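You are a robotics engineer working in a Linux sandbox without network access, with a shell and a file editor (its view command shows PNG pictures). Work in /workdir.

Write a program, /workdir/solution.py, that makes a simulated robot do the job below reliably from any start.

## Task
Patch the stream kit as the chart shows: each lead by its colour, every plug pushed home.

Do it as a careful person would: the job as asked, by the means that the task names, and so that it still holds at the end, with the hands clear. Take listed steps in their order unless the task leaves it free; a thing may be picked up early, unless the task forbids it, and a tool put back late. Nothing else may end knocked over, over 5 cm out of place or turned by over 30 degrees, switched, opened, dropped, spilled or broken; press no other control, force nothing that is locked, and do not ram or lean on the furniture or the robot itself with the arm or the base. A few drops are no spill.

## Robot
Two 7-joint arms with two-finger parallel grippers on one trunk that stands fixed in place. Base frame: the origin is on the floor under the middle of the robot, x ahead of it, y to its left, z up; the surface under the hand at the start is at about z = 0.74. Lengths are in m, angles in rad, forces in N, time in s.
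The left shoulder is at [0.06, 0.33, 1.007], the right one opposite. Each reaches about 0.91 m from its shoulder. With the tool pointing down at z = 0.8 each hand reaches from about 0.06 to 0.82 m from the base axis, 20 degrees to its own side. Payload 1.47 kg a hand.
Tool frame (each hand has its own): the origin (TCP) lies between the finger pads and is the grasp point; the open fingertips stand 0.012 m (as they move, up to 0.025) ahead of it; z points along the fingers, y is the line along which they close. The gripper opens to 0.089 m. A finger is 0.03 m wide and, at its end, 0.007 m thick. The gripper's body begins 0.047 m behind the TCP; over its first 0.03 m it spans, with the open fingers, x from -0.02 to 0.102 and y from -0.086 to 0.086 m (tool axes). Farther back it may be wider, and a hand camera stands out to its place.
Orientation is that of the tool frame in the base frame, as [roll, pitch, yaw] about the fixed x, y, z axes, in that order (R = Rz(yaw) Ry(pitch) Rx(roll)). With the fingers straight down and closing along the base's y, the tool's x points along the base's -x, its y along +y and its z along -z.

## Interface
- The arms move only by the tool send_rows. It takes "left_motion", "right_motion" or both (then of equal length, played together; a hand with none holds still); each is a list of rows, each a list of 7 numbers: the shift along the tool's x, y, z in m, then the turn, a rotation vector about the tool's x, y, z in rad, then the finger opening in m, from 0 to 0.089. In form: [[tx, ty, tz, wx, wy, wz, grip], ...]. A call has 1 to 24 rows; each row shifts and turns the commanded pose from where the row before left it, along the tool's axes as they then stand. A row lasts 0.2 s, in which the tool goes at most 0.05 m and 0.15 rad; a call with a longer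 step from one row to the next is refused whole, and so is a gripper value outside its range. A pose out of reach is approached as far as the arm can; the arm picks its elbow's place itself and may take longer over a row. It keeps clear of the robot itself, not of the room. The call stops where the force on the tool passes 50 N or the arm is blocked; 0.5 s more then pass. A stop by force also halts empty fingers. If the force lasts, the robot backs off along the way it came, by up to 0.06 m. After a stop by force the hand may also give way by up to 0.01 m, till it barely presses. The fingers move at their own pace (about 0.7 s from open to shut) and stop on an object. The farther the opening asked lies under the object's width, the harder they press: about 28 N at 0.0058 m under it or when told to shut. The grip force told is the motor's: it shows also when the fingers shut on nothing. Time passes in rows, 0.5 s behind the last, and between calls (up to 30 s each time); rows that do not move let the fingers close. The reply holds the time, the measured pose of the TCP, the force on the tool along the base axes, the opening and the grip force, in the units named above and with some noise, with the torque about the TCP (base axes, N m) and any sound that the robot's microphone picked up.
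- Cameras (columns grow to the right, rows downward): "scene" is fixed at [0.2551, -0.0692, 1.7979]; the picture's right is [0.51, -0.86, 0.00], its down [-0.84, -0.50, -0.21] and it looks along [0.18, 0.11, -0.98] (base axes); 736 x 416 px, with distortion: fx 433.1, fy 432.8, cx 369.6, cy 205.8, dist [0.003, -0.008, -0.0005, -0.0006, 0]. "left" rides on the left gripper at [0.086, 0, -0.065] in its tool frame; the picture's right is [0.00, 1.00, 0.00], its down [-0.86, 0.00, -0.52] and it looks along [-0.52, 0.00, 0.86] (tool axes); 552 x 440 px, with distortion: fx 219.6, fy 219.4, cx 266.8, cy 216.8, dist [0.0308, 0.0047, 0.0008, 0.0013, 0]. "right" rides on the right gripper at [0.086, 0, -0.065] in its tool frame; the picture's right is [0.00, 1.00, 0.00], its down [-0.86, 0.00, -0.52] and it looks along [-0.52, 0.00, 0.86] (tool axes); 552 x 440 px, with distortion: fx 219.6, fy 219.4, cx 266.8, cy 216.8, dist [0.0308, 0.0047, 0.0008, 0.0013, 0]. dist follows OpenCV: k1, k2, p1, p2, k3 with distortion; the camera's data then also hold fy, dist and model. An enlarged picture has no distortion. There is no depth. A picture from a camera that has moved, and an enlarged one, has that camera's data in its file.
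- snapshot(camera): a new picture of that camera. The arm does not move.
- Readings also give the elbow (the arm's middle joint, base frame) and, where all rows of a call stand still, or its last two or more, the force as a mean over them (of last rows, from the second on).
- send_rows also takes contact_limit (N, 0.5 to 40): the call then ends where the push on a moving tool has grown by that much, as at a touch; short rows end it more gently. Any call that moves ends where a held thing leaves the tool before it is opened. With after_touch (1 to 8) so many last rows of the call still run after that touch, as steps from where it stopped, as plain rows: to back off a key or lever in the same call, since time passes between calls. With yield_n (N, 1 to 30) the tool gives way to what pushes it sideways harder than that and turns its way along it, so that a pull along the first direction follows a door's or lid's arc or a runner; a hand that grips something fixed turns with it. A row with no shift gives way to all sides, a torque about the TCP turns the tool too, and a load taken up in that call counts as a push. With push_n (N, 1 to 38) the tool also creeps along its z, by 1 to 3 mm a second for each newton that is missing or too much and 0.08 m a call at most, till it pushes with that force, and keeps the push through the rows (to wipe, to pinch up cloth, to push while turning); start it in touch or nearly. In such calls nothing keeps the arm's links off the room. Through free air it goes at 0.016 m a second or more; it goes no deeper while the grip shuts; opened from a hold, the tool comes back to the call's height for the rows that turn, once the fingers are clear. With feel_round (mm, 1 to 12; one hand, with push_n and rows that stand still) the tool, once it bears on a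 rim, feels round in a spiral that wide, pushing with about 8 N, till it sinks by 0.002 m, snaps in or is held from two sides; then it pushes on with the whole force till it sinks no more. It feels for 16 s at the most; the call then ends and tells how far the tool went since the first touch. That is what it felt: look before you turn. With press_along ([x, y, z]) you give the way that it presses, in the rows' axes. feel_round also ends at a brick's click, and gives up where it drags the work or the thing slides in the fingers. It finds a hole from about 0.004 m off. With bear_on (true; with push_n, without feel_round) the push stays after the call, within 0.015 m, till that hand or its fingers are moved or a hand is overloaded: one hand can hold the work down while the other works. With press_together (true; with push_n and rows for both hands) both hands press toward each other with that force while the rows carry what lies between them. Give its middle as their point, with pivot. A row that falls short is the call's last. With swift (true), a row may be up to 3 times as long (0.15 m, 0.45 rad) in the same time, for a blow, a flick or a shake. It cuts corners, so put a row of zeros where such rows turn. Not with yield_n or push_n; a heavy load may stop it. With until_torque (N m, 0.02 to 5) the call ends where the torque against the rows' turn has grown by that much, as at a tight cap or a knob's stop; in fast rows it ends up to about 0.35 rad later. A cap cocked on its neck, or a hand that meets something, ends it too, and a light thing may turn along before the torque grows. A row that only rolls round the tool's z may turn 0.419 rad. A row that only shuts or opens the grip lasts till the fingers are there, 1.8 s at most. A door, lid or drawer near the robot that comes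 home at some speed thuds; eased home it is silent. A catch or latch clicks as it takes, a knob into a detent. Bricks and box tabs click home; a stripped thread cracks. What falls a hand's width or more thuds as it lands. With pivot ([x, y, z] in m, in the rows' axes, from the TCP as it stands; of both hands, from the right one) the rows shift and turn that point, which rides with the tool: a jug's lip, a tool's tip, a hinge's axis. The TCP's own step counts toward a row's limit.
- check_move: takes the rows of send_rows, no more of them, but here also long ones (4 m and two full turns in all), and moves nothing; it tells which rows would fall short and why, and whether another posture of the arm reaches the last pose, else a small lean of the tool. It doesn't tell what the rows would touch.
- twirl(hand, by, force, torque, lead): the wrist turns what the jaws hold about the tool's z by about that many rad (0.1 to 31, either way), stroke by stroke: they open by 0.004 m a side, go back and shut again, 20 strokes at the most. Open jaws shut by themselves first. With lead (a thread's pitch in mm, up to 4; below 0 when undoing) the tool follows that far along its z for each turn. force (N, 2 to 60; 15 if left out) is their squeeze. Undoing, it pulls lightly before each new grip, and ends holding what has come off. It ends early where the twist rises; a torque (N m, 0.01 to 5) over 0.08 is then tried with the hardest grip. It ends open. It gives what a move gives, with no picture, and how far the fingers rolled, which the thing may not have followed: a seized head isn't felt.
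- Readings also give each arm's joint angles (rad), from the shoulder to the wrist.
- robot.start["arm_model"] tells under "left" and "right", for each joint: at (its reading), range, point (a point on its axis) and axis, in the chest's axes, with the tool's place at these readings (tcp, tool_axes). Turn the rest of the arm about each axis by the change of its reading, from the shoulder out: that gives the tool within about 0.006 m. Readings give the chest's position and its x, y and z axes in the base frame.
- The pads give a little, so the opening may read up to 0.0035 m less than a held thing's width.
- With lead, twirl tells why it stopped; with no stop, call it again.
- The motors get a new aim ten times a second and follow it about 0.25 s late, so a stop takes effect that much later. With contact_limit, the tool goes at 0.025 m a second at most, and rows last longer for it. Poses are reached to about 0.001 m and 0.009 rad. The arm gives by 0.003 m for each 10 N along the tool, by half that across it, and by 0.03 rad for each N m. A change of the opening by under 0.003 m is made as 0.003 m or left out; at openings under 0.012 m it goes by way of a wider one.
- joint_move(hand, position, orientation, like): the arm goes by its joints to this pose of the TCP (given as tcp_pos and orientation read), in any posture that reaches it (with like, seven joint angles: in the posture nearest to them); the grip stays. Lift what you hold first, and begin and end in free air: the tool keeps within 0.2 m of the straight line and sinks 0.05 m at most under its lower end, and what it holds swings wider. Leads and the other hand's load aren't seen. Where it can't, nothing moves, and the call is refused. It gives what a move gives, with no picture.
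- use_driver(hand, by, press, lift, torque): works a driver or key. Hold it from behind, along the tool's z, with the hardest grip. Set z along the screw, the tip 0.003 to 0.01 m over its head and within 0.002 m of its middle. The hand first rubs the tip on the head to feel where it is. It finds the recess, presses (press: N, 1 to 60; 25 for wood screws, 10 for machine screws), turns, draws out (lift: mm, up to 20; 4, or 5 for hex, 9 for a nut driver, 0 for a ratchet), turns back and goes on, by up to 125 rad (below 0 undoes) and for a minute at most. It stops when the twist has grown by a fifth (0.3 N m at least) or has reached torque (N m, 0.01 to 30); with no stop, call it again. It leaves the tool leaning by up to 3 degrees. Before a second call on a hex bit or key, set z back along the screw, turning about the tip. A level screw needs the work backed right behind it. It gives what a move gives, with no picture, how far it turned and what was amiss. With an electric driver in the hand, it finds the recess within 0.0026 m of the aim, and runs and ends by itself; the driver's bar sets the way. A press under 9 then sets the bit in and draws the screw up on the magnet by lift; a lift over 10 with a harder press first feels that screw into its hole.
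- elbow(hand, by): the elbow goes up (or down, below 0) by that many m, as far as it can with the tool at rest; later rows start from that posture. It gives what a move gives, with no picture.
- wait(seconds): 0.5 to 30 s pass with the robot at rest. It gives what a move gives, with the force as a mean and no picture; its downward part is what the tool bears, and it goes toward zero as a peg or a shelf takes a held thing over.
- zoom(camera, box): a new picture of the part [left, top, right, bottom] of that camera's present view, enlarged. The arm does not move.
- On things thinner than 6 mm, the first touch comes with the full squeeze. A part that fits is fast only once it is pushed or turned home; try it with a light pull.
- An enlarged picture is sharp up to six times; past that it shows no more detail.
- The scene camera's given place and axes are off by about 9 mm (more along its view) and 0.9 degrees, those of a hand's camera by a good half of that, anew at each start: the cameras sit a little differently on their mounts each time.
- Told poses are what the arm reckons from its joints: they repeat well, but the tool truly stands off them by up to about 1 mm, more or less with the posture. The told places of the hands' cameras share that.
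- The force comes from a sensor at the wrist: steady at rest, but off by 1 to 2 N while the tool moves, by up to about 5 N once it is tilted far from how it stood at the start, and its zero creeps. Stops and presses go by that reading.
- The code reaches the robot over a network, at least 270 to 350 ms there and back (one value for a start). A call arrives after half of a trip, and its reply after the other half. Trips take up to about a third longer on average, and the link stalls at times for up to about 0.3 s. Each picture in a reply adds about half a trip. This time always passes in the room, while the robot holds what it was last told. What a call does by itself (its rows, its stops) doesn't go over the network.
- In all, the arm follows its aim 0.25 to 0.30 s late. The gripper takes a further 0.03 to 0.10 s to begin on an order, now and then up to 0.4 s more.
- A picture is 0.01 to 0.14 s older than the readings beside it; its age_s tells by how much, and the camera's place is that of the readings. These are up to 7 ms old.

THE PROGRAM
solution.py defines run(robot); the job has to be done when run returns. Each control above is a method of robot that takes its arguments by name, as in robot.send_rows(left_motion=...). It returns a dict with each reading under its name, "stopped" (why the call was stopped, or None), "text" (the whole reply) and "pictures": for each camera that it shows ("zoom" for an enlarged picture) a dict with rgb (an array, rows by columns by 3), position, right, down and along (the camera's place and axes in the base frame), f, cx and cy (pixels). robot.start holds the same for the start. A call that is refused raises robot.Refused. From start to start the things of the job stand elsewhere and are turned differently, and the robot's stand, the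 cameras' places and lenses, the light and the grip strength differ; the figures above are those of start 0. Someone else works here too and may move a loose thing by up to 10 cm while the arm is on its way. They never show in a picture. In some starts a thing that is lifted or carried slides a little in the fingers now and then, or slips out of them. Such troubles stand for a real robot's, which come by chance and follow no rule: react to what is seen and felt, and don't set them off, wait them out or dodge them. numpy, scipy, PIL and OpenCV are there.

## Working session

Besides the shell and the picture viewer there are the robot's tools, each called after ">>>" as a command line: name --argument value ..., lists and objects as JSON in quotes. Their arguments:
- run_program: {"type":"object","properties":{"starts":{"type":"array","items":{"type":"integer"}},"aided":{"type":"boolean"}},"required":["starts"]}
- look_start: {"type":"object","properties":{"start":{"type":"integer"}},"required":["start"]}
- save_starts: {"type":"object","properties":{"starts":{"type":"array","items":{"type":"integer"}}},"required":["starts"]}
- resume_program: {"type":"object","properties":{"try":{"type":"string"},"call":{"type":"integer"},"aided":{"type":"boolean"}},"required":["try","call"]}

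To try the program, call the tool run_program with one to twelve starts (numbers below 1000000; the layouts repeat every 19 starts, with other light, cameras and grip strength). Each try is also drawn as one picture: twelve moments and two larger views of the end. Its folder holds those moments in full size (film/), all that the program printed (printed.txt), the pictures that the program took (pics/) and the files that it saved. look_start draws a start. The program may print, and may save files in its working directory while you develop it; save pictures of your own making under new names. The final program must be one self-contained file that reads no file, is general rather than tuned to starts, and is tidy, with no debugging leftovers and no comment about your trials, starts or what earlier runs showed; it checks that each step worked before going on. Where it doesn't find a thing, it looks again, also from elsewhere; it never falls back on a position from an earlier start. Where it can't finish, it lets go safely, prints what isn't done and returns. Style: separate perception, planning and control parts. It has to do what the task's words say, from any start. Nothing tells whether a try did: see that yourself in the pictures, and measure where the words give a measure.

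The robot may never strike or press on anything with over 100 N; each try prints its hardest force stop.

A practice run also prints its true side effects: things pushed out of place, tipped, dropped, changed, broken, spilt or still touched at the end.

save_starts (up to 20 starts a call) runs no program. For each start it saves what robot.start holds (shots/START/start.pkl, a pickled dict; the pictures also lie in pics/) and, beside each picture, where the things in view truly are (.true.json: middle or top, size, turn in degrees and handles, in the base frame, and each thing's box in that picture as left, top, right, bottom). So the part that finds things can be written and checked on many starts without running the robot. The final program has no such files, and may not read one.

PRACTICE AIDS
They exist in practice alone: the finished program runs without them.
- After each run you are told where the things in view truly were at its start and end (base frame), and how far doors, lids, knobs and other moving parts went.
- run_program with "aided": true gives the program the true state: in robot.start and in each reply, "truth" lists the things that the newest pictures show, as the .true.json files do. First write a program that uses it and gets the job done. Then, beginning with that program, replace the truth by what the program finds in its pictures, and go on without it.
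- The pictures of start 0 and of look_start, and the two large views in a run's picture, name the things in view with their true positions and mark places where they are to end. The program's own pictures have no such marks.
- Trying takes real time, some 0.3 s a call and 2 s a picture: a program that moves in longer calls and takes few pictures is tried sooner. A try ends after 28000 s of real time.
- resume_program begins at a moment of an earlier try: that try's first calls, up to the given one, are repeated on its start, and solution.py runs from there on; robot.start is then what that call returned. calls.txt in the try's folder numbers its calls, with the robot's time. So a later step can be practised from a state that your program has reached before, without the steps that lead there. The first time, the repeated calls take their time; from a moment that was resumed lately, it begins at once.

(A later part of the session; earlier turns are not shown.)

```bash
cd /workdir && cat dev/mont.py; for s in 314 315 316 319; do ls runs/044_start$s/pics/*.png | tail -11 | tr '\n' ' '; echo; done; tail -3 runs/044_start314/printed.txt; ls runs/044_start314 runs/044_start314/film
```

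```text
import sys,cv2,numpy as np
def mont(ims,cols,scale=1.0):
    h=max(i.shape[0] for i in ims); w=max(i.shape[1] for i in ims)
    rows=(len(ims)+cols-1)//cols
    M=np.zeros((rows*h,cols*w,3),np.uint8)
    for k,i in enumerate(ims):
        if i.ndim==2: i=np.dstack([i]*3)
        M[k//cols*h:k//cols*h+i.shape[0],k%cols*w:k%cols*w+i.shape[1]]=i
    if scale!=1: M=cv2.resize(M,None,fx=scale,fy=scale,interpolation=cv2.INTER_AREA if scale<1 else cv2.INTER_CUBIC)
    return M
if __name__=='__main__':
    out=sys.argv[1]; cols=int(sys.argv[2]); sc=float(sys.argv[3])
    cv2.imwrite(out,mont([cv2.imread(f) for f in sys.argv[4:]],cols,sc))
runs/044_start314/pics/546_zoom.png runs/044_start314/pics/548_zoom.png runs/044_start314/pics/550_zoom.png runs/044_start314/pics/552_zoom.png runs/044_start314/pics/554_zoom.png runs/044_start314/pics/557_zoom.png runs/044_start314/pics/559_zoom.png runs/044_start314/pics/561_zoom.png runs/044_start314/pics/563_zoom.png runs/044_start314/pics/565_zoom.png runs/044_start314/pics/567_zoom.png 
runs/044_start315/pics/700_zoom.png runs/044_start315/pics/702_zoom.png runs/044_start315/pics/704_zoom.png runs/044_start315/pics/706_zoom.png runs/044_start315/pics/708_zoom.png runs/044_start315/pics/710_zoom.png runs/044_start315/pics/712_zoom.png runs/044_start315/pics/715_zoom.png runs/044_start315/pics/717_zoom.png runs/044_start315/pics/719_zoom.png runs/044_start315/pics/721_zoom.png 
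runs/044_start316/pics/620_zoom.png runs/044_start316/pics/622_zoom.png runs/044_start316/pics/624_zoom.png runs/044_start316/pics/626_zoom.png runs/044_start316/pics/628_zoom.png runs/044_start316/pics/630_zoom.png runs/044_start316/pics/633_zoom.png runs/044_start316/pics/635_zoom.png runs/044_start316/pics/637_zoom.png runs/044_start316/pics/639_zoom.png runs/044_start316/pics/641_zoom.png 
runs/044_start319/pics/562_zoom.png runs/044_start319/pics/564_zoom.png runs/044_start319/pics/566_zoom.png runs/044_start319/pics/568_zoom.png runs/044_start319/pics/570_zoom.png runs/044_start319/pics/572_zoom.png runs/044_start319/pics/575_zoom.png runs/044_start319/pics/577_zoom.png runs/044_start319/pics/579_zoom.png runs/044_start319/pics/581_zoom.png runs/044_start319/pics/583_zoom.png 
All ten plugs are home.
runs/044_start314:
calls.txt
film
film.png
pics
printed.txt
solution.py

runs/044_start314/film:
00_0s.png
01_39s.png
02_72s.png
03_110s.png
04_170s.png
05_249s.png
06_344s.png
07_486s.png
08_682s.png
09_803s.png
10_946s.png
11_1096s.png
```

View /workdir/runs/044_start314/film.png

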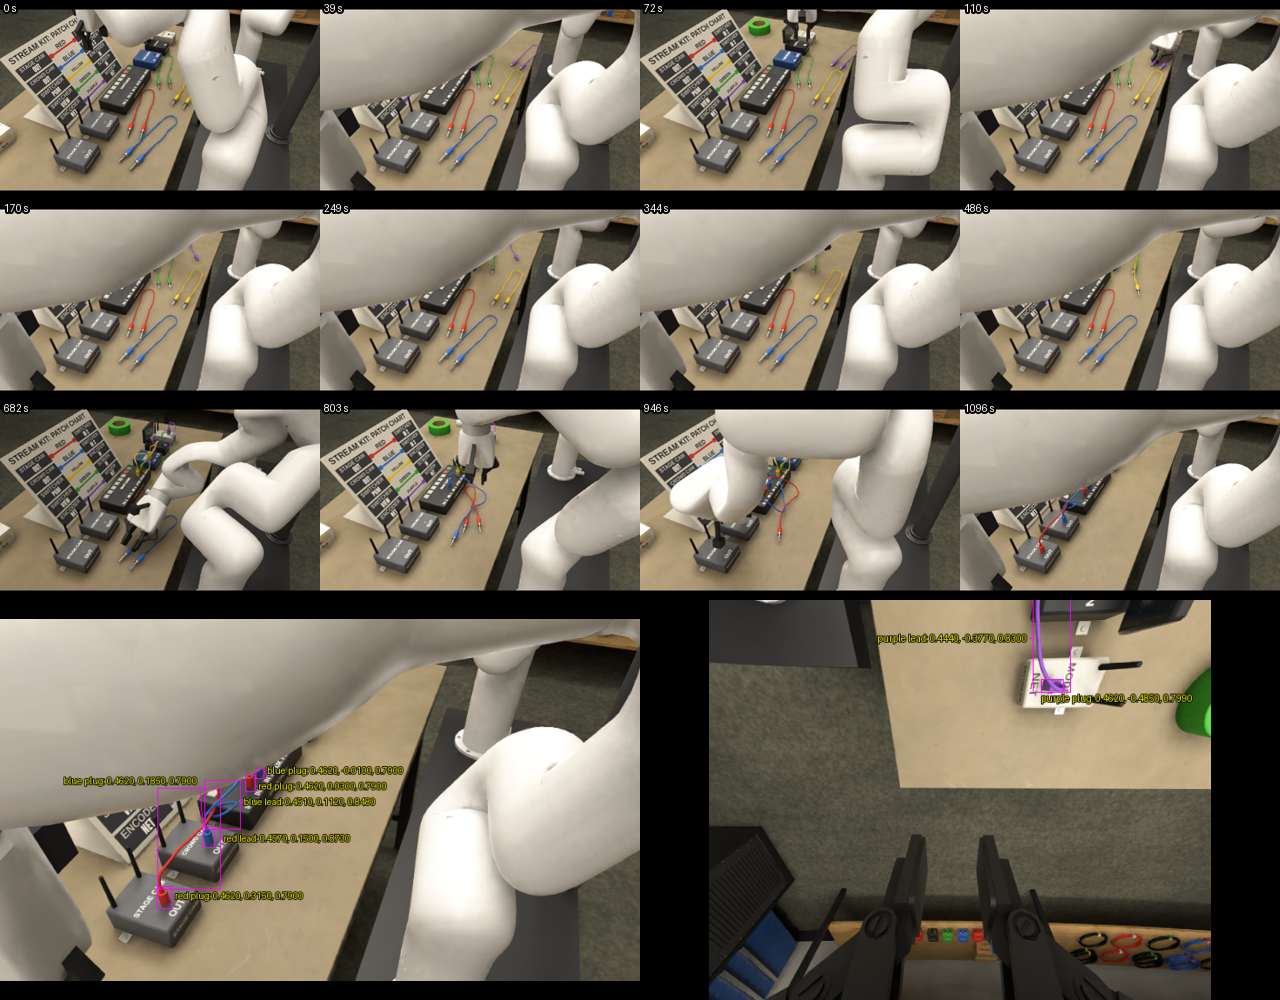

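```bash
cd /workdir && python3 dev/mont.py v/a.png 4 0.6 $(ls runs/044_start314/pics/*.png | tail -6) $(ls runs/044_start315/pics/*.png | tail -3 | head -1) $(ls runs/044_start315/pics/*.png | tail -1) $(ls runs/044_start316/pics/*.png | tail -3 | head -1) $(ls runs/044_start316/pics/*.png | tail -1) $(ls runs/044_start319/pics/*.png | tail -3 | head -1) $(ls runs/044_start319/pics/*.png | tail -1)
```

```text
(no output)
```

View /workdir/v/a.png

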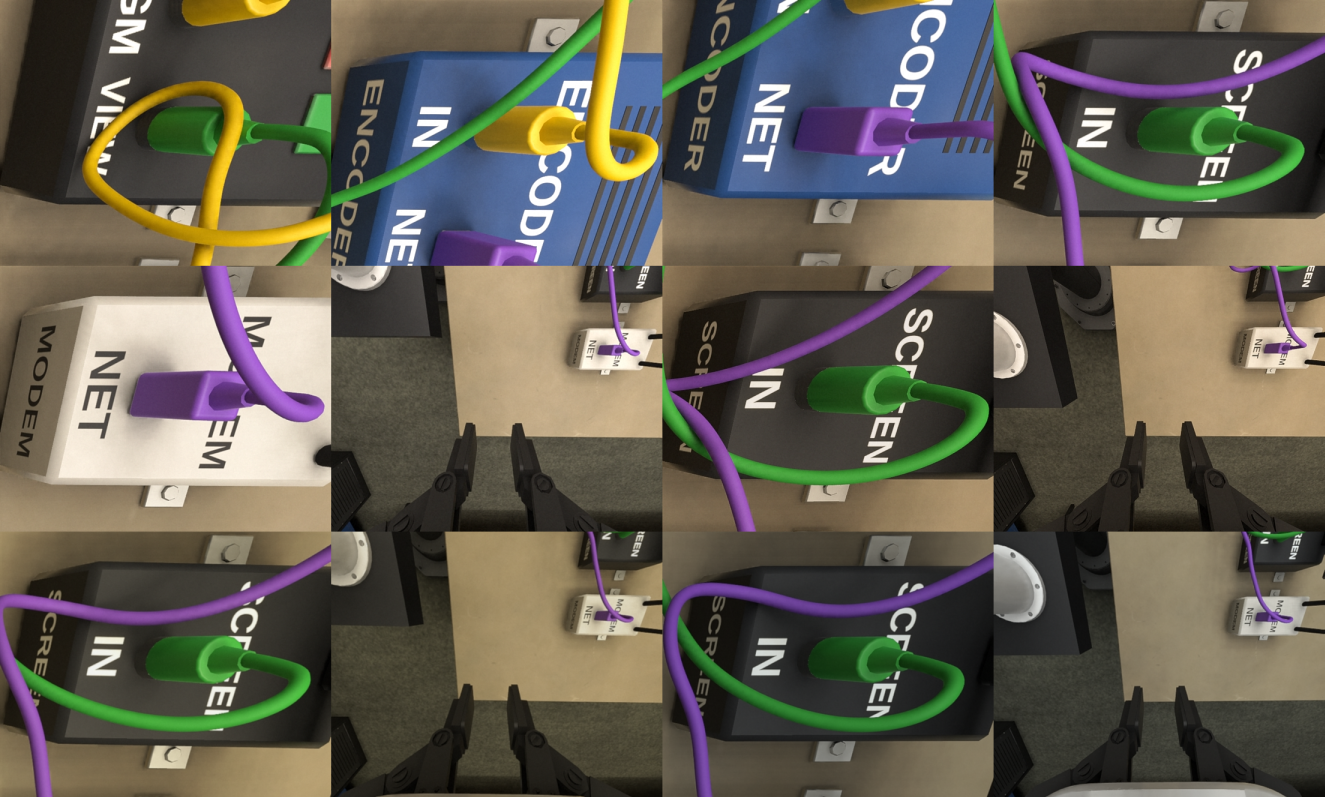

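```bash
cd /workdir && python3 dev/mont.py v/a.png 2 1 $(ls runs/044_start314/pics/*.png | tail -7 | head -1) $(for s in 315 316 319; do ls runs/044_start$s/pics/*.png | tail -4 | head -1; done)
```

```text
(no output)
```

View /workdir/v/a.png

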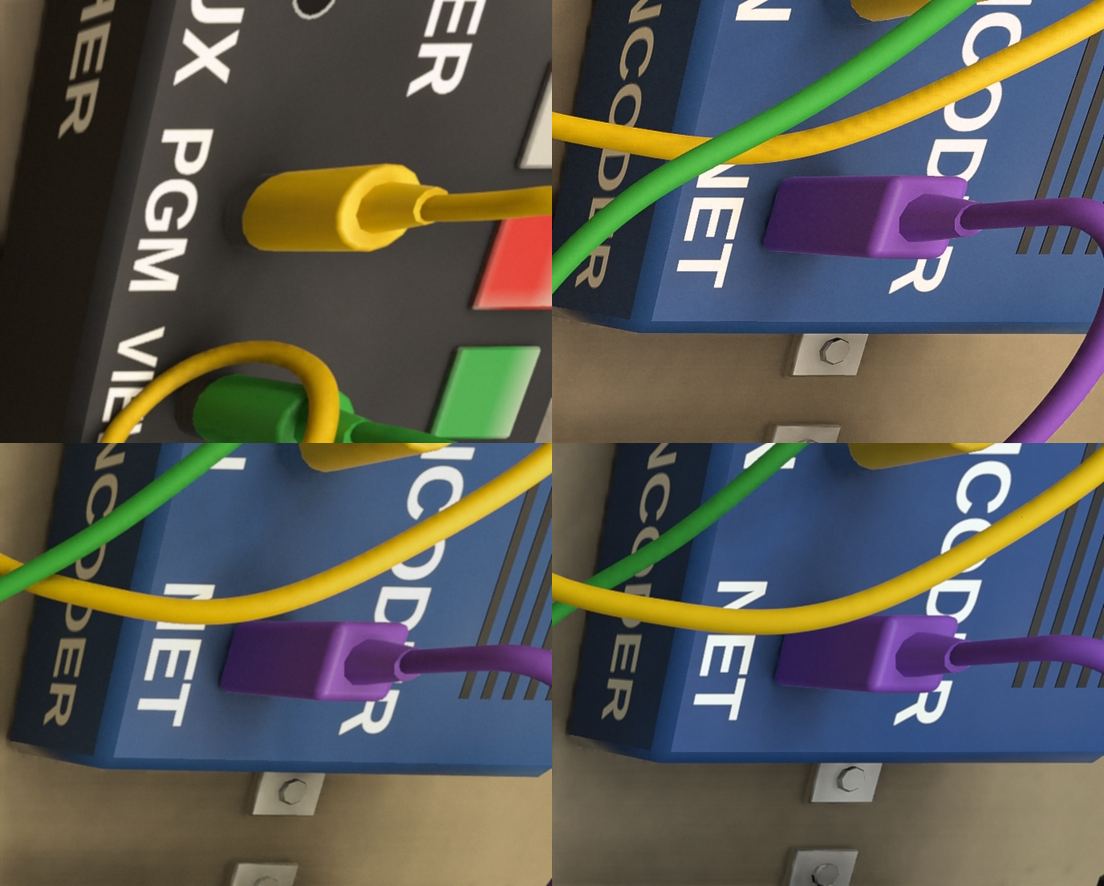

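>>> run_program --starts '[324,325,326,327,328,329,330,344,345,346,347,348]' --aided false

```text
start 324: the program ran to its end; ended at 1416 s after 692 calls; force stops 0; side effects: none; picture: runs/045_start324/film.png
truly, at the start (base frame, m): red lead middle [0.518, 0.044, 0.743]; red plug middle [0.509, 0.165, 0.747], turned -22.0 degrees; red plug middle [0.55, 0.143, 0.747], turned -14.0 degrees; blue lead middle [0.495, 0.474, 0.743]; blue plug middle [0.404, 0.546, 0.747], turned 74.0 degrees; blue plug middle [0.427, 0.6, 0.747], turned 41.0 degrees; yellow lead middle [0.427, -0.054, 0.743]; yellow plug middle [0.413, 0.083, 0.747], turned 150.0 degrees; yellow plug middle [0.459, 0.08, 0.747], turned 0.0 degrees; green lead middle [0.481, -0.155, 0.743]; green plug middle [0.502, -0.019, 0.748], turned 4.0 degrees; green plug middle [0.546, -0.033, 0.747], turned 111.0 degrees; purple lead middle [0.415, -0.341, 0.743]; purple plug middle [0.416, -0.211, 0.747], turned -84.0 degrees; purple plug middle [0.462, -0.22, 0.748], turned -98.0 degrees
truly, at the end (base frame, m): red lead middle [0.666, 0.278, 0.839]; red plug middle [0.612, 0.415, 0.79], turned -37.0 degrees; red plug middle [0.612, 0.13, 0.79], turned -72.0 degrees; blue lead middle [0.545, 0.179, 0.8]; blue plug middle [0.612, 0.285, 0.79], turned -75.0 degrees; blue plug middle [0.612, 0.09, 0.79], turned -81.0 degrees; yellow lead middle [0.565, -0.097, 0.81]; yellow plug middle [0.612, 0.01, 0.79], turned -13.0 degrees; yellow plug middle [0.612, -0.128, 0.79], turned -85.0 degrees; green lead middle [0.586, -0.16, 0.815]; green plug middle [0.612, -0.03, 0.79], turned 68.0 degrees; green plug middle [0.612, -0.275, 0.79], turned -117.0 degrees; purple lead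 middle [0.571, -0.295, 0.835]; purple plug middle [0.612, -0.172, 0.799], turned 90.0 degrees; purple plug middle [0.612, -0.385, 0.799], turned -91.0 degrees
SCREEN IN: the plug did not go into the socket
SWITCHER VIEW: the fingers did not close on the plug
SWITCHER VIEW: the fingers did not close on the plug
All ten plugs are home.

start 325: the program ran to its end; ended at 1621 s after 755 calls; force stops 0; side effects: none; picture: runs/045_start325/film.png
truly, at the start (base frame, m): red lead middle [0.299, 0.09, 0.744]; red plug middle [0.281, 0.227, 0.748], turned -71.0 degrees; red plug middle [0.328, 0.225, 0.747], turned 69.0 degrees; blue lead middle [0.282, 0.224, 0.757]; blue plug middle [0.241, 0.343, 0.747], turned 23.0 degrees; blue plug middle [0.284, 0.359, 0.747], turned -163.0 degrees; yellow lead middle [0.254, -0.1, 0.743]; yellow plug middle [0.244, 0.039, 0.747], turned 11.0 degrees; yellow plug middle [0.29, 0.031, 0.748], turned -21.0 degrees; green lead middle [0.381, -0.272, 0.743]; green plug middle [0.367, -0.134, 0.747], turned 16.0 degrees; green plug middle [0.413, -0.137, 0.747], turned 50.0 degrees; purple lead middle [0.246, -0.348, 0.743]; purple plug middle [0.235, -0.219, 0.747], turned -81.0 degrees; purple plug middle [0.281, -0.223, 0.747], turned -106.0 degrees; patch chart middle [0.663, -0.008, 0.873], turned -93.0 degrees
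truly, at the end (base frame, m): red lead middle [0.417, 0.202, 0.831]; red plug middle [0.462, 0.365, 0.79], turned -83.0 degrees; red plug middle [0.462, 0.08, 0.79], turned 136.0 degrees; blue lead middle [0.412, 0.137, 0.821]; blue plug middle [0.462, 0.235, 0.79], turned -58.0 degrees; blue plug middle [0.462, 0.04, 0.79], turned -85.0 degrees; yellow lead middle [0.492, -0.109, 0.85]; yellow plug middle [0.462, -0.04, 0.79], turned -1.0 degrees; yellow plug middle [0.462, -0.178, 0.79], turned -95.0 degrees; green lead middle [0.427, -0.232, 0.809]; green plug middle [0.462, -0.08, 0.79], turned -57.0 degrees; green plug middle [0.462, -0.325, 0.79], turned -66.0 degrees; purple lead middle [0.441, -0.33, 0.824]; purple plug middle [0.462, -0.222, 0.799], turned 89.0 degrees; purple plug middle [0.462, -0.435, 0.799], turned -91.0 degrees
SWITCHER PGM: the fingers did not close on the plug
SWITCHER PGM: the plug lies askew in the fingers
All ten plugs are home.

start 326: the program ran to its end; ended at 1242 s after 581 calls; force stops 0; side effects: none; picture: runs/045_start326/film.png
truly, at the start (base frame, m): red lead middle [0.453, 0.154, 0.743]; red plug middle [0.443, 0.292, 0.747], turned 49.0 degrees; red plug middle [0.489, 0.287, 0.747], turned 18.0 degrees; blue lead middle [0.494, 0.418, 0.743]; blue plug middle [0.433, 0.536, 0.747], turned 43.0 degrees; blue plug middle [0.473, 0.557, 0.747], turned 34.0 degrees; yellow lead middle [0.334, 0.044, 0.743]; yellow plug middle [0.354, 0.181, 0.747], turned -1.0 degrees; yellow plug middle [0.398, 0.166, 0.747], turned 87.0 degrees; green lead middle [0.47, -0.106, 0.743]; green plug middle [0.461, 0.032, 0.747], turned 53.0 degrees; green plug middle [0.507, 0.027, 0.747], turned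 158.0 degrees; purple lead middle [0.397, -0.252, 0.743]; purple plug middle [0.338, -0.137, 0.747], turned -68.0 degrees; purple plug middle [0.383, -0.124, 0.747], turned -80.0 degrees
truly, at the end (base frame, m): red lead middle [0.566, 0.355, 0.875]; red plug middle [0.562, 0.515, 0.79], turned -33.0 degrees; red plug middle [0.562, 0.23, 0.79], turned -76.0 degrees; blue lead middle [0.545, 0.327, 0.852]; blue plug middle [0.562, 0.385, 0.79], turned -77.0 degrees; blue plug middle [0.562, 0.19, 0.79], turned -83.0 degrees; yellow lead middle [0.525, 0.005, 0.804]; yellow plug middle [0.562, 0.11, 0.79], turned 13.0 degrees; yellow plug middle [0.562, -0.028, 0.79], turned -80.0 degrees; green lead middle [0.522, -0.087, 0.82]; green plug middle [0.562, 0.07, 0.79], turned -39.0 degrees; green plug middle [0.562, -0.175, 0.79], turned -59.0 degrees; purple lead middle [0.54, -0.18, 0.826]; purple plug middle [0.562, -0.072, 0.799], turned 89.0 degrees; purple plug middle [0.562, -0.285, 0.799], turned -91.0 degrees
All ten plugs are home.

start 327: the program ran to its end; ended at 1314 s after 630 calls; force stops 0; side effects: none; picture: runs/045_start327/film.png
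truly, at the start (base frame, m): red lead middle [0.4, 0.091, 0.743]; red plug middle [0.347, 0.208, 0.747], turned 49.0 degrees; red plug middle [0.387, 0.231, 0.747], turned 39.0 degrees; blue lead middle [0.259, 0.31, 0.743]; blue plug middle [0.298, 0.443, 0.747], turned -1.0 degrees; blue plug middle [0.339, 0.422, 0.747], turned -16.0 degrees; yellow lead middle [0.295, -0.056, 0.743]; yellow plug middle [0.257, 0.077, 0.747], turned 25.0 degrees; yellow plug middle [0.303, 0.082, 0.747], turned 168.0 degrees; green lead middle [0.395, -0.193, 0.743]; green plug middle [0.359, -0.06, 0.747], turned 61.0 degrees; green plug middle [0.405, -0.056, 0.747], turned 152.0 degrees; purple lead middle [0.22, -0.356, 0.743]; purple plug middle [0.236, -0.227, 0.747], turned -35.0 degrees; purple plug middle [0.28, -0.241, 0.747], turned -31.0 degrees; patch chart middle [0.71, 0.096, 0.873], turned -104.0 degrees
truly, at the end (base frame, m): red lead middle [0.452, 0.18, 0.835]; red plug middle [0.462, 0.365, 0.79], turned -70.0 degrees; red plug middle [0.462, 0.08, 0.79], turned 85.0 degrees; blue lead middle [0.426, 0.133, 0.806]; blue plug middle [0.462, 0.235, 0.79], turned -66.0 degrees; blue plug middle [0.462, 0.04, 0.79], turned -88.0 degrees; yellow lead middle [0.414, -0.146, 0.809]; yellow plug middle [0.462, -0.178, 0.79], turned -86.0 degrees; green lead middle [0.434, -0.234, 0.806]; green plug middle [0.462, -0.08, 0.79], turned -40.0 degrees; green plug middle [0.462, -0.325, 0.79], turned -59.0 degrees; purple lead middle [0.44, -0.333, 0.823]; purple plug middle [0.462, -0.435, 0.799], turned -91.0 degrees
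All ten plugs are home.

start 328: the program ran to its end; ended at 1148 s after 547 calls; force stops 0; side effects: none; picture: runs/045_start328/film.png
truly, at the start (base frame, m): red lead middle [0.503, 0.126, 0.743]; red plug middle [0.517, 0.263, 0.747], turned 65.0 degrees; red plug middle [0.561, 0.251, 0.747], turned 8.0 degrees; blue lead middle [0.431, 0.224, 0.743]; blue plug middle [0.426, 0.352, 0.747], turned 26.0 degrees; blue plug middle [0.472, 0.349, 0.747], turned 2.0 degrees; yellow lead middle [0.379, 0.008, 0.743]; yellow plug middle [0.389, 0.145, 0.747], turned -3.0 degrees; yellow plug middle [0.434, 0.134, 0.747], turned 160.0 degrees; green lead middle [0.54, -0.166, 0.743]; green plug middle [0.48, -0.042, 0.747], turned 36.0 degrees; green plug middle [0.524, -0.029, 0.747], turned 70.0 degrees; purple lead middle [0.395, -0.354, 0.743]; purple plug middle [0.39, -0.224, 0.747], turned -93.0 degrees; purple plug middle [0.436, -0.231, 0.747], turned -105.0 degrees
truly, at the end (base frame, m): red lead middle [0.583, 0.258, 0.821]; red plug middle [0.612, 0.415, 0.79], turned 9.0 degrees; red plug middle [0.612, 0.13, 0.79], turned -83.0 degrees; blue lead middle [0.564, 0.148, 0.817]; blue plug middle [0.612, 0.285, 0.79], turned -72.0 degrees; blue plug middle [0.612, 0.09, 0.79], turned -85.0 degrees; yellow lead middle [0.564, -0.082, 0.8]; yellow plug middle [0.612, 0.01, 0.79], turned -6.0 degrees; yellow plug middle [0.612, -0.128, 0.79], turned -87.0 degrees; green lead middle [0.574, -0.184, 0.826]; green plug middle [0.612, -0.03, 0.79], turned 7.0 degrees; green plug middle [0.612, -0.275, 0.79], turned -62.0 degrees; purple lead middle [0.592, -0.278, 0.83]; purple plug middle [0.612, -0.172, 0.799], turned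 90.0 degrees; purple plug middle [0.612, -0.385, 0.799], turned -91.0 degrees
All ten plugs are home.

start 329: the program ran to its end; ended at 1140 s after 535 calls; force stops 0; side effects: none; picture: runs/045_start329/film.png
truly, at the start (base frame, m): red lead middle [0.347, 0.151, 0.743]; red plug middle [0.347, 0.289, 0.747], turned 21.0 degrees; red plug middle [0.392, 0.281, 0.747], turned 61.0 degrees; blue lead middle [0.232, 0.291, 0.743]; blue plug middle [0.244, 0.429, 0.747], turned -7.0 degrees; blue plug middle [0.289, 0.418, 0.747], turned 1.0 degrees; yellow lead middle [0.257, -0.047, 0.743]; yellow plug middle [0.249, 0.091, 0.747], turned 120.0 degrees; yellow plug middle [0.294, 0.086, 0.747], turned 154.0 degrees; green lead middle [0.4, -0.191, 0.743]; green plug middle [0.352, -0.065, 0.747], turned 26.0 degrees; green plug middle [0.396, -0.052, 0.747], turned -177.0 degrees; purple lead middle [0.246, -0.31, 0.743]; purple plug middle [0.227, -0.182, 0.747], turned -87.0 degrees; purple plug middle [0.273, -0.184, 0.747], turned -98.0 degrees
truly, at the end (base frame, m): red lead middle [0.424, 0.248, 0.841]; red plug middle [0.462, 0.415, 0.79], turned -1.0 degrees; red plug middle [0.462, 0.13, 0.79], turned -79.0 degrees; blue lead middle [0.41, 0.179, 0.823]; blue plug middle [0.462, 0.285, 0.79], turned -38.0 degrees; blue plug middle [0.462, 0.09, 0.79], turned -83.0 degrees; yellow lead middle [0.431, -0.099, 0.806]; yellow plug middle [0.462, 0.01, 0.79], turned 41.0 degrees; yellow plug middle [0.462, -0.128, 0.79], turned -69.0 degrees; green lead middle [0.422, -0.177, 0.821]; green plug middle [0.462, -0.03, 0.79], turned 26.0 degrees; green plug middle [0.462, -0.275, 0.79], turned -59.0 degrees; purple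 lead middle [0.444, -0.279, 0.832]; purple plug middle [0.462, -0.172, 0.799], turned 90.0 degrees; purple plug middle [0.462, -0.385, 0.799], turned -91.0 degrees
All ten plugs are home.

start 330: the program ran to its end; ended at 1246 s after 581 calls; force stops 0; side effects: none; picture: runs/045_start330/film.png
truly, at the start (base frame, m): red lead middle [0.362, 0.062, 0.743]; red plug middle [0.322, 0.196, 0.747], turned 83.0 degrees; red plug middle [0.383, 0.199, 0.748], turned -36.0 degrees; blue lead middle [0.374, 0.233, 0.743]; blue plug middle [0.315, 0.358, 0.747], turned 62.0 degrees; blue plug middle [0.36, 0.371, 0.747], turned 32.0 degrees; yellow lead middle [0.305, -0.143, 0.743]; yellow plug middle [0.255, -0.014, 0.747], turned -166.0 degrees; yellow plug middle [0.291, -0.008, 0.747], turned 41.0 degrees; green lead middle [0.359, -0.226, 0.744]; green plug middle [0.363, -0.088, 0.747], turned 177.0 degrees; green plug middle [0.397, -0.096, 0.747], turned 77.0 degrees; purple lead middle [0.328, -0.325, 0.744]; purple plug middle [0.243, -0.222, 0.747], turned 122.0 degrees; purple plug middle [0.281, -0.21, 0.748], turned -55.0 degrees; patch chart middle [0.739, -0.11, 0.873], turned -79.0 degrees
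truly, at the end (base frame, m): red lead middle [0.425, 0.22, 0.874]; red plug middle [0.462, 0.08, 0.79], turned -91.0 degrees; red plug middle [0.462, 0.365, 0.79], turned -21.0 degrees; blue lead middle [0.444, 0.12, 0.803]; blue plug middle [0.462, 0.235, 0.79], turned 63.0 degrees; blue plug middle [0.462, 0.04, 0.79], turned -89.0 degrees; yellow lead middle [0.413, -0.146, 0.812]; yellow plug middle [0.462, -0.04, 0.79], turned -35.0 degrees; yellow plug middle [0.462, -0.178, 0.79], turned -90.0 degrees; green lead middle [0.423, -0.239, 0.828]; green plug middle [0.462, -0.08, 0.79], turned -41.0 degrees; green plug middle [0.462, -0.325, 0.79], turned -64.0 degrees; purple lead middle [0.439, -0.328, 0.827]; purple plug middle [0.462, -0.222, 0.799], turned 90.0 degrees; purple plug middle [0.462, -0.435, 0.799], turned -91.0 degrees
All ten plugs are home.

start 344: the program ran to its end; ended at 1322 s after 633 calls; force stops 0; side effects: none; picture: runs/045_start344/film.png
truly, at the start (base frame, m): red lead middle [0.299, 0.09, 0.744]; red plug middle [0.281, 0.227, 0.748], turned -71.0 degrees; red plug middle [0.328, 0.225, 0.747], turned 69.0 degrees; blue lead middle [0.282, 0.224, 0.757]; blue plug middle [0.241, 0.343, 0.747], turned 23.0 degrees; blue plug middle [0.284, 0.359, 0.747], turned -163.0 degrees; yellow lead middle [0.254, -0.1, 0.743]; yellow plug middle [0.244, 0.039, 0.747], turned 11.0 degrees; yellow plug middle [0.29, 0.031, 0.748], turned -21.0 degrees; green lead middle [0.381, -0.272, 0.743]; green plug middle [0.367, -0.134, 0.747], turned 16.0 degrees; green plug middle [0.413, -0.137, 0.747], turned 50.0 degrees; purple plug middle [0.235, -0.219, 0.747], turned -81.0 degrees; purple plug middle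 [0.281, -0.223, 0.747], turned -106.0 degrees; patch chart middle [0.663, -0.008, 0.873], turned -93.0 degrees; gaffer tape roll middle [0.77, -0.46, 0.764], turned -90.0 degrees
truly, at the end (base frame, m): red lead middle [0.427, 0.197, 0.844]; red plug middle [0.462, 0.365, 0.79], turned 143.0 degrees; red plug middle [0.462, 0.08, 0.79], turned -77.0 degrees; blue lead middle [0.43, 0.126, 0.809]; blue plug middle [0.462, 0.235, 0.79], turned 97.0 degrees; blue plug middle [0.462, 0.04, 0.79], turned -80.0 degrees; yellow lead middle [0.42, -0.147, 0.804]; yellow plug middle [0.462, -0.04, 0.79], turned -39.0 degrees; yellow plug middle [0.462, -0.178, 0.79], turned -77.0 degrees; green lead middle [0.43, -0.232, 0.808]; green plug middle [0.462, -0.08, 0.79], turned -49.0 degrees; green plug middle [0.462, -0.325, 0.79], turned -65.0 degrees; purple lead middle [0.443, -0.331, 0.826]; purple plug middle [0.462, -0.222, 0.799], turned 89.0 degrees; purple plug middle [0.462, -0.435, 0.799], turned -91.0 degrees
All ten plugs are home.

start 345: the program ran to its end; ended at 1314 s after 602 calls; force stops 0; side effects: none; picture: runs/045_start345/film.png
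truly, at the start (base frame, m): red lead middle [0.453, 0.154, 0.743]; red plug middle [0.443, 0.292, 0.747], turned 49.0 degrees; red plug middle [0.489, 0.287, 0.747], turned 18.0 degrees; blue lead middle [0.494, 0.418, 0.743]; blue plug middle [0.433, 0.536, 0.747], turned 43.0 degrees; blue plug middle [0.473, 0.557, 0.747], turned 34.0 degrees; yellow lead middle [0.334, 0.044, 0.743]; yellow plug middle [0.354, 0.181, 0.747], turned -1.0 degrees; yellow plug middle [0.398, 0.166, 0.747], turned 87.0 degrees; green lead middle [0.47, -0.106, 0.743]; green plug middle [0.461, 0.032, 0.747], turned 53.0 degrees; green plug middle [0.507, 0.027, 0.747], turned 158.0 degrees; purple lead middle [0.397, -0.252, 0.743]; purple plug middle [0.338, -0.137, 0.747], turned -68.0 degrees; purple plug middle [0.383, -0.124, 0.747], turned -80.0 degrees
truly, at the end (base frame, m): red lead middle [0.562, 0.353, 0.874]; red plug middle [0.562, 0.515, 0.79], turned -38.0 degrees; red plug middle [0.562, 0.23, 0.79], turned -75.0 degrees; blue lead middle [0.545, 0.326, 0.848]; blue plug middle [0.562, 0.385, 0.79], turned -73.0 degrees; blue plug middle [0.562, 0.19, 0.79], turned -84.0 degrees; yellow lead middle [0.517, 0.004, 0.806]; yellow plug middle [0.562, 0.11, 0.79], turned -37.0 degrees; yellow plug middle [0.562, -0.028, 0.79], turned -87.0 degrees; green lead middle [0.52, -0.084, 0.828]; green plug middle [0.562, 0.07, 0.79], turned -28.0 degrees; green plug middle [0.562, -0.175, 0.79], turned -62.0 degrees; purple lead middle [0.541, -0.18, 0.829]; purple plug middle [0.562, -0.072, 0.799], turned 90.0 degrees; purple plug middle [0.562, -0.285, 0.799], turned -91.0 degrees
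All ten plugs are home.

start 346: the program ran to its end; ended at 1254 s after 579 calls; force stops 0; side effects: none; picture: runs/045_start346/film.png
truly, at the start (base frame, m): red lead middle [0.4, 0.091, 0.743]; red plug middle [0.347, 0.208, 0.747], turned 49.0 degrees; red plug middle [0.387, 0.231, 0.747], turned 39.0 degrees; blue lead middle [0.259, 0.31, 0.743]; blue plug middle [0.298, 0.443, 0.747], turned -1.0 degrees; blue plug middle [0.339, 0.422, 0.747], turned -16.0 degrees; yellow lead middle [0.295, -0.056, 0.743]; yellow plug middle [0.257, 0.077, 0.747], turned 25.0 degrees; yellow plug middle [0.303, 0.082, 0.747], turned 168.0 degrees; green lead middle [0.395, -0.193, 0.743]; green plug middle [0.359, -0.06, 0.747], turned 61.0 degrees; green plug middle [0.405, -0.056, 0.747], turned 152.0 degrees; purple lead middle [0.22, -0.356, 0.743]; purple plug middle [0.236, -0.227, 0.747], turned -35.0 degrees; purple plug middle [0.28, -0.241, 0.747], turned -31.0 degrees; patch chart middle [0.71, 0.096, 0.873], turned -104.0 degrees
truly, at the end (base frame, m): red lead middle [0.438, 0.202, 0.866]; red plug middle [0.462, 0.365, 0.79], turned -61.0 degrees; red plug middle [0.462, 0.08, 0.79], turned -93.0 degrees; blue lead middle [0.449, 0.16, 0.847]; blue plug middle [0.462, 0.235, 0.79], turned -58.0 degrees; blue plug middle [0.462, 0.04, 0.79], turned -92.0 degrees; yellow lead middle [0.413, -0.145, 0.81]; yellow plug middle [0.462, -0.04, 0.79], turned -36.0 degrees; yellow plug middle [0.462, -0.178, 0.79], turned -95.0 degrees; green lead middle [0.427, -0.236, 0.813]; green plug middle [0.462, -0.08, 0.79], turned -40.0 degrees; green plug middle [0.462, -0.325, 0.79], turned -59.0 degrees; purple lead middle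 [0.44, -0.331, 0.825]; purple plug middle [0.462, -0.222, 0.799], turned 90.0 degrees; purple plug middle [0.462, -0.435, 0.799], turned -91.0 degrees
All ten plugs are home.

start 347: the program ran to its end; ended at 1179 s after 545 calls; force stops 0; side effects: none; picture: runs/045_start347/film.png
truly, at the start (base frame, m): red lead middle [0.503, 0.126, 0.743]; red plug middle [0.517, 0.263, 0.747], turned 65.0 degrees; red plug middle [0.561, 0.251, 0.747], turned 8.0 degrees; blue lead middle [0.431, 0.224, 0.743]; blue plug middle [0.426, 0.352, 0.747], turned 26.0 degrees; blue plug middle [0.472, 0.349, 0.747], turned 2.0 degrees; yellow lead middle [0.379, 0.008, 0.743]; yellow plug middle [0.389, 0.145, 0.747], turned -3.0 degrees; yellow plug middle [0.434, 0.134, 0.747], turned 160.0 degrees; green lead middle [0.54, -0.166, 0.743]; green plug middle [0.48, -0.042, 0.747], turned 36.0 degrees; green plug middle [0.524, -0.029, 0.747], turned 70.0 degrees; purple lead middle [0.395, -0.354, 0.743]; purple plug middle [0.39, -0.224, 0.747], turned -93.0 degrees; purple plug middle [0.436, -0.231, 0.747], turned -105.0 degrees
truly, at the end (base frame, m): red lead middle [0.582, 0.258, 0.821]; red plug middle [0.612, 0.415, 0.79], turned -2.0 degrees; red plug middle [0.612, 0.13, 0.79], turned -88.0 degrees; blue lead middle [0.564, 0.147, 0.816]; blue plug middle [0.612, 0.285, 0.79], turned -75.0 degrees; blue plug middle [0.612, 0.09, 0.79], turned -82.0 degrees; yellow lead middle [0.569, -0.081, 0.8]; yellow plug middle [0.612, 0.01, 0.79], turned 27.0 degrees; yellow plug middle [0.612, -0.128, 0.79], turned -88.0 degrees; green lead middle [0.571, -0.185, 0.825]; green plug middle [0.612, -0.03, 0.79], turned -40.0 degrees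; green plug middle [0.612, -0.275, 0.79], turned -60.0 degrees; purple lead middle [0.591, -0.278, 0.829]; purple plug middle [0.612, -0.172, 0.799], turned 89.0 degrees; purple plug middle [0.612, -0.385, 0.799], turned -91.0 degrees
All ten plugs are home.

start 348: the program ran to its end; ended at 1215 s after 557 calls; force stops 0; side effects: none; picture: runs/045_start348/film.png
truly, at the start (base frame, m): red lead middle [0.347, 0.151, 0.743]; red plug middle [0.347, 0.289, 0.747], turned 21.0 degrees; red plug middle [0.392, 0.281, 0.747], turned 61.0 degrees; blue lead middle [0.232, 0.291, 0.743]; blue plug middle [0.244, 0.429, 0.747], turned -7.0 degrees; blue plug middle [0.289, 0.418, 0.747], turned 1.0 degrees; yellow lead middle [0.257, -0.047, 0.743]; yellow plug middle [0.249, 0.091, 0.747], turned 120.0 degrees; yellow plug middle [0.294, 0.086, 0.747], turned 154.0 degrees; green lead middle [0.4, -0.191, 0.743]; green plug middle [0.352, -0.065, 0.747], turned 26.0 degrees; green plug middle [0.396, -0.052, 0.747], turned -177.0 degrees; purple lead middle [0.246, -0.31, 0.743]; purple plug middle [0.227, -0.182, 0.747], turned -87.0 degrees; purple plug middle [0.273, -0.184, 0.747], turned -98.0 degrees; patch chart middle [0.721, 0.083, 0.873], turned -96.0 degrees
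truly, at the end (base frame, m): red lead middle [0.423, 0.249, 0.841]; red plug middle [0.462, 0.415, 0.79], turned -3.0 degrees; red plug middle [0.462, 0.13, 0.79], turned -79.0 degrees; blue lead middle [0.409, 0.18, 0.823]; blue plug middle [0.462, 0.285, 0.79], turned -37.0 degrees; blue plug middle [0.462, 0.09, 0.79], turned -91.0 degrees; yellow lead middle [0.424, -0.096, 0.804]; yellow plug middle [0.462, 0.01, 0.79], turned 13.0 degrees; yellow plug middle [0.462, -0.128, 0.79], turned -85.0 degrees; green lead middle [0.421, -0.189, 0.821]; green plug middle [0.462, -0.03, 0.79], turned -43.0 degrees; green plug middle [0.462, -0.275, 0.79], turned -59.0 degrees; purple lead middle [0.437, -0.281, 0.826]; purple plug middle [0.462, -0.385, 0.799], turned -91.0 degrees
All ten plugs are home.
```

```bash
cd /workdir && python3 dev/mont.py v/a.png 3 0.8 $(ls runs/045_start327/pics/*.png | tail -7 | head -1) $(for s in 327 348; do ls runs/045_start$s/pics/*.png | tail -4 | head -1; done); head -12 runs/045_start324/calls.txt | cut -c1-250; echo; cat runs/04[45]_start*/calls.txt | sed -E 's/[-0-9.]+/N/g' | cut -c1-160 | sort | uniq -c | sort -rn | head -30; echo; cat runs/04[45]_start*/printed.txt | sed -E 's/^[A-Z 0-9]+: //' | sort | uniq -c; for d in runs/04[45]_start*; do [ $(wc -l < $d/printed.txt) -gt 1 ] && echo $d; done | wc -l; cmp solution.py dev/final_044.py && cmp solution.py runs/045_start324/solution.py && echo same
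```

```text
1 1.6 s send_rows
2 3.2 s send_rows
3 4.4 s send_rows
4 9.6 s joint_move
5 10.6 s joint_move
6 11.9 s send_rows
7 14.1 s joint_move
8 15.3 s joint_move
9 15.6 s zoom
10 17.3 s joint_move
11 17.6 s zoom
12 19.0 s joint_move

   7056 N N s send_rows
   4143 N N s zoom
   2808 N N s joint_move
    600 N N s check_move

     24 All ten plugs are home.
      2 a finger landed on something
      6 the fingers did not close on the plug
      1 the plug did not go into the socket
      3 the plug lies askew in the fingers
      1 the plug was held up on its way
9
same
```

View /workdir/v/a.png

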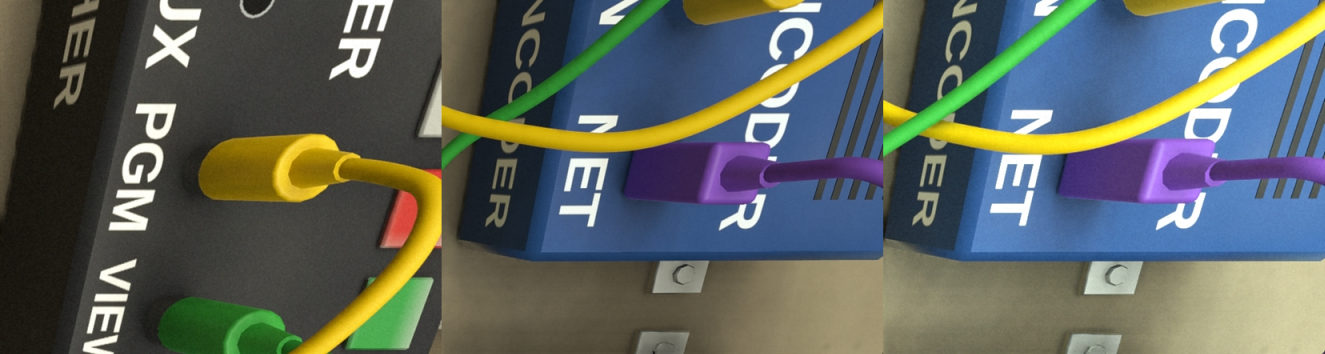

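```bash
cd /workdir && grep -n "^import\|^from" solution.py; grep -n "open(\|np.load\|imread\|imwrite\|pickle\|truth\|sys\.\|os\." solution.py; echo "--- comments"; grep -n "#" solution.py | grep -v "# ====" | cut -c1-150; echo "--- names used once"; python3 - <<'EOF'
import ast,re
s=open('solution.py').read(); t=ast.parse(s)
names=set()
for n in ast.walk(t):
    if isinstance(n,(ast.FunctionDef,ast.ClassDef)): names.add(n.name)
for n in t.body:
    if isinstance(n,ast.Assign):
        for x in ast.walk(n.targets[0]):
            if isinstance(x,ast.Name): names.add(x.id)
print([n for n in names if len(re.findall(r'\b'+n+r'\b',s))<2])
EOF
```

```text
8:from dataclasses import dataclass, replace
9:from functools import cached_property
10:from itertools import islice, product
12:import cv2
13:import numpy as np
14:from scipy.optimize import least_squares
15:from scipy.spatial.transform import Rotation
--- comments
18:# The job, and the shapes of the kit, the plugs and the hand
33:# Kit frame, in mm: origin in the mouth of ENCODER IN, x to the back, y along the row, z up.
44:KIT_SOLIDS = [  # x from, to, y from, to, z from, to
52:# The table's colour, and in the same light each lead's hue range (degrees) and least saturation.
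60:PINCH = 7 * MM  # where along a plug the pads hold it
63:NOSE = (8.0, 11.7)  # the sides of a keyed plug's nose, in mm
78:FINGER_HEEL = np.array([-15, 0, 24.5]) * MM  # the fingertip's corner away from the camera
101:# Geometry
228:# Perception
322:# ---- The kit ----
324:HEIGHT_WEIGHT = 3  # how much the table's given height counts, beside one sighting of a socket
421:# ---- Leads ----
649:# ---- The plug in the fingers ----
651:BLOOM = 1.5 * MM  # a lit plug looks about this much nearer than it is
762:# Planning
769:OVERHANG = 0.1  # how much cord is taken to hang below the table's edge
770:AWKWARD = 3.0  # the cost of a plan above which laying the plug elsewhere is considered
779:        self.low[5] = 0.31  # the arm keeps its wrist bent where it can
1273:# Control
1277:FINGER_ROW = 243  # the fingers reach up to this row of a hand camera's picture
1281:SEATED_GAP = 1.3 * MM  # the most that a picture shows under a plug that is home
1282:LATCHED_GAP = 3.5 * MM  # the same from farther off, for one that was heard to snap in
1283:PROBES = np.array([(0, 0), (3, 0), (-3, 0), (0, 1.6), (0, -1.6), (6, 0), (-6, 0)]) * [DEG, MM]  # swing, aside
1284:CALIBRATION_SHOTS = [  # the camera's angles back and to the side, its distance, the hand's heading
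1427:        self.filled = {}  # the plug that stands in each socket, as last seen
1431:        self.noses = {}  # for a keyed socket, whether its plug last lay with its wide side level
1433:        self.brinks = {}  # where each lead's cord was last seen to leave the table
1439:    # ---- Getting about ----
1527:    # ---- Finding the kit ----
1568:    # ---- Finding a plug ----
1617:    # ---- Taking a plug and laying it down ----
1660:        wide = (55 * MM, 40 * MM) if grasp.slack else ()  # a freed cord springs about
1677:    # ---- Plugging in ----
1852:            self.home.discard(name)  # it has latched short of its seat
--- names used once
[]
```

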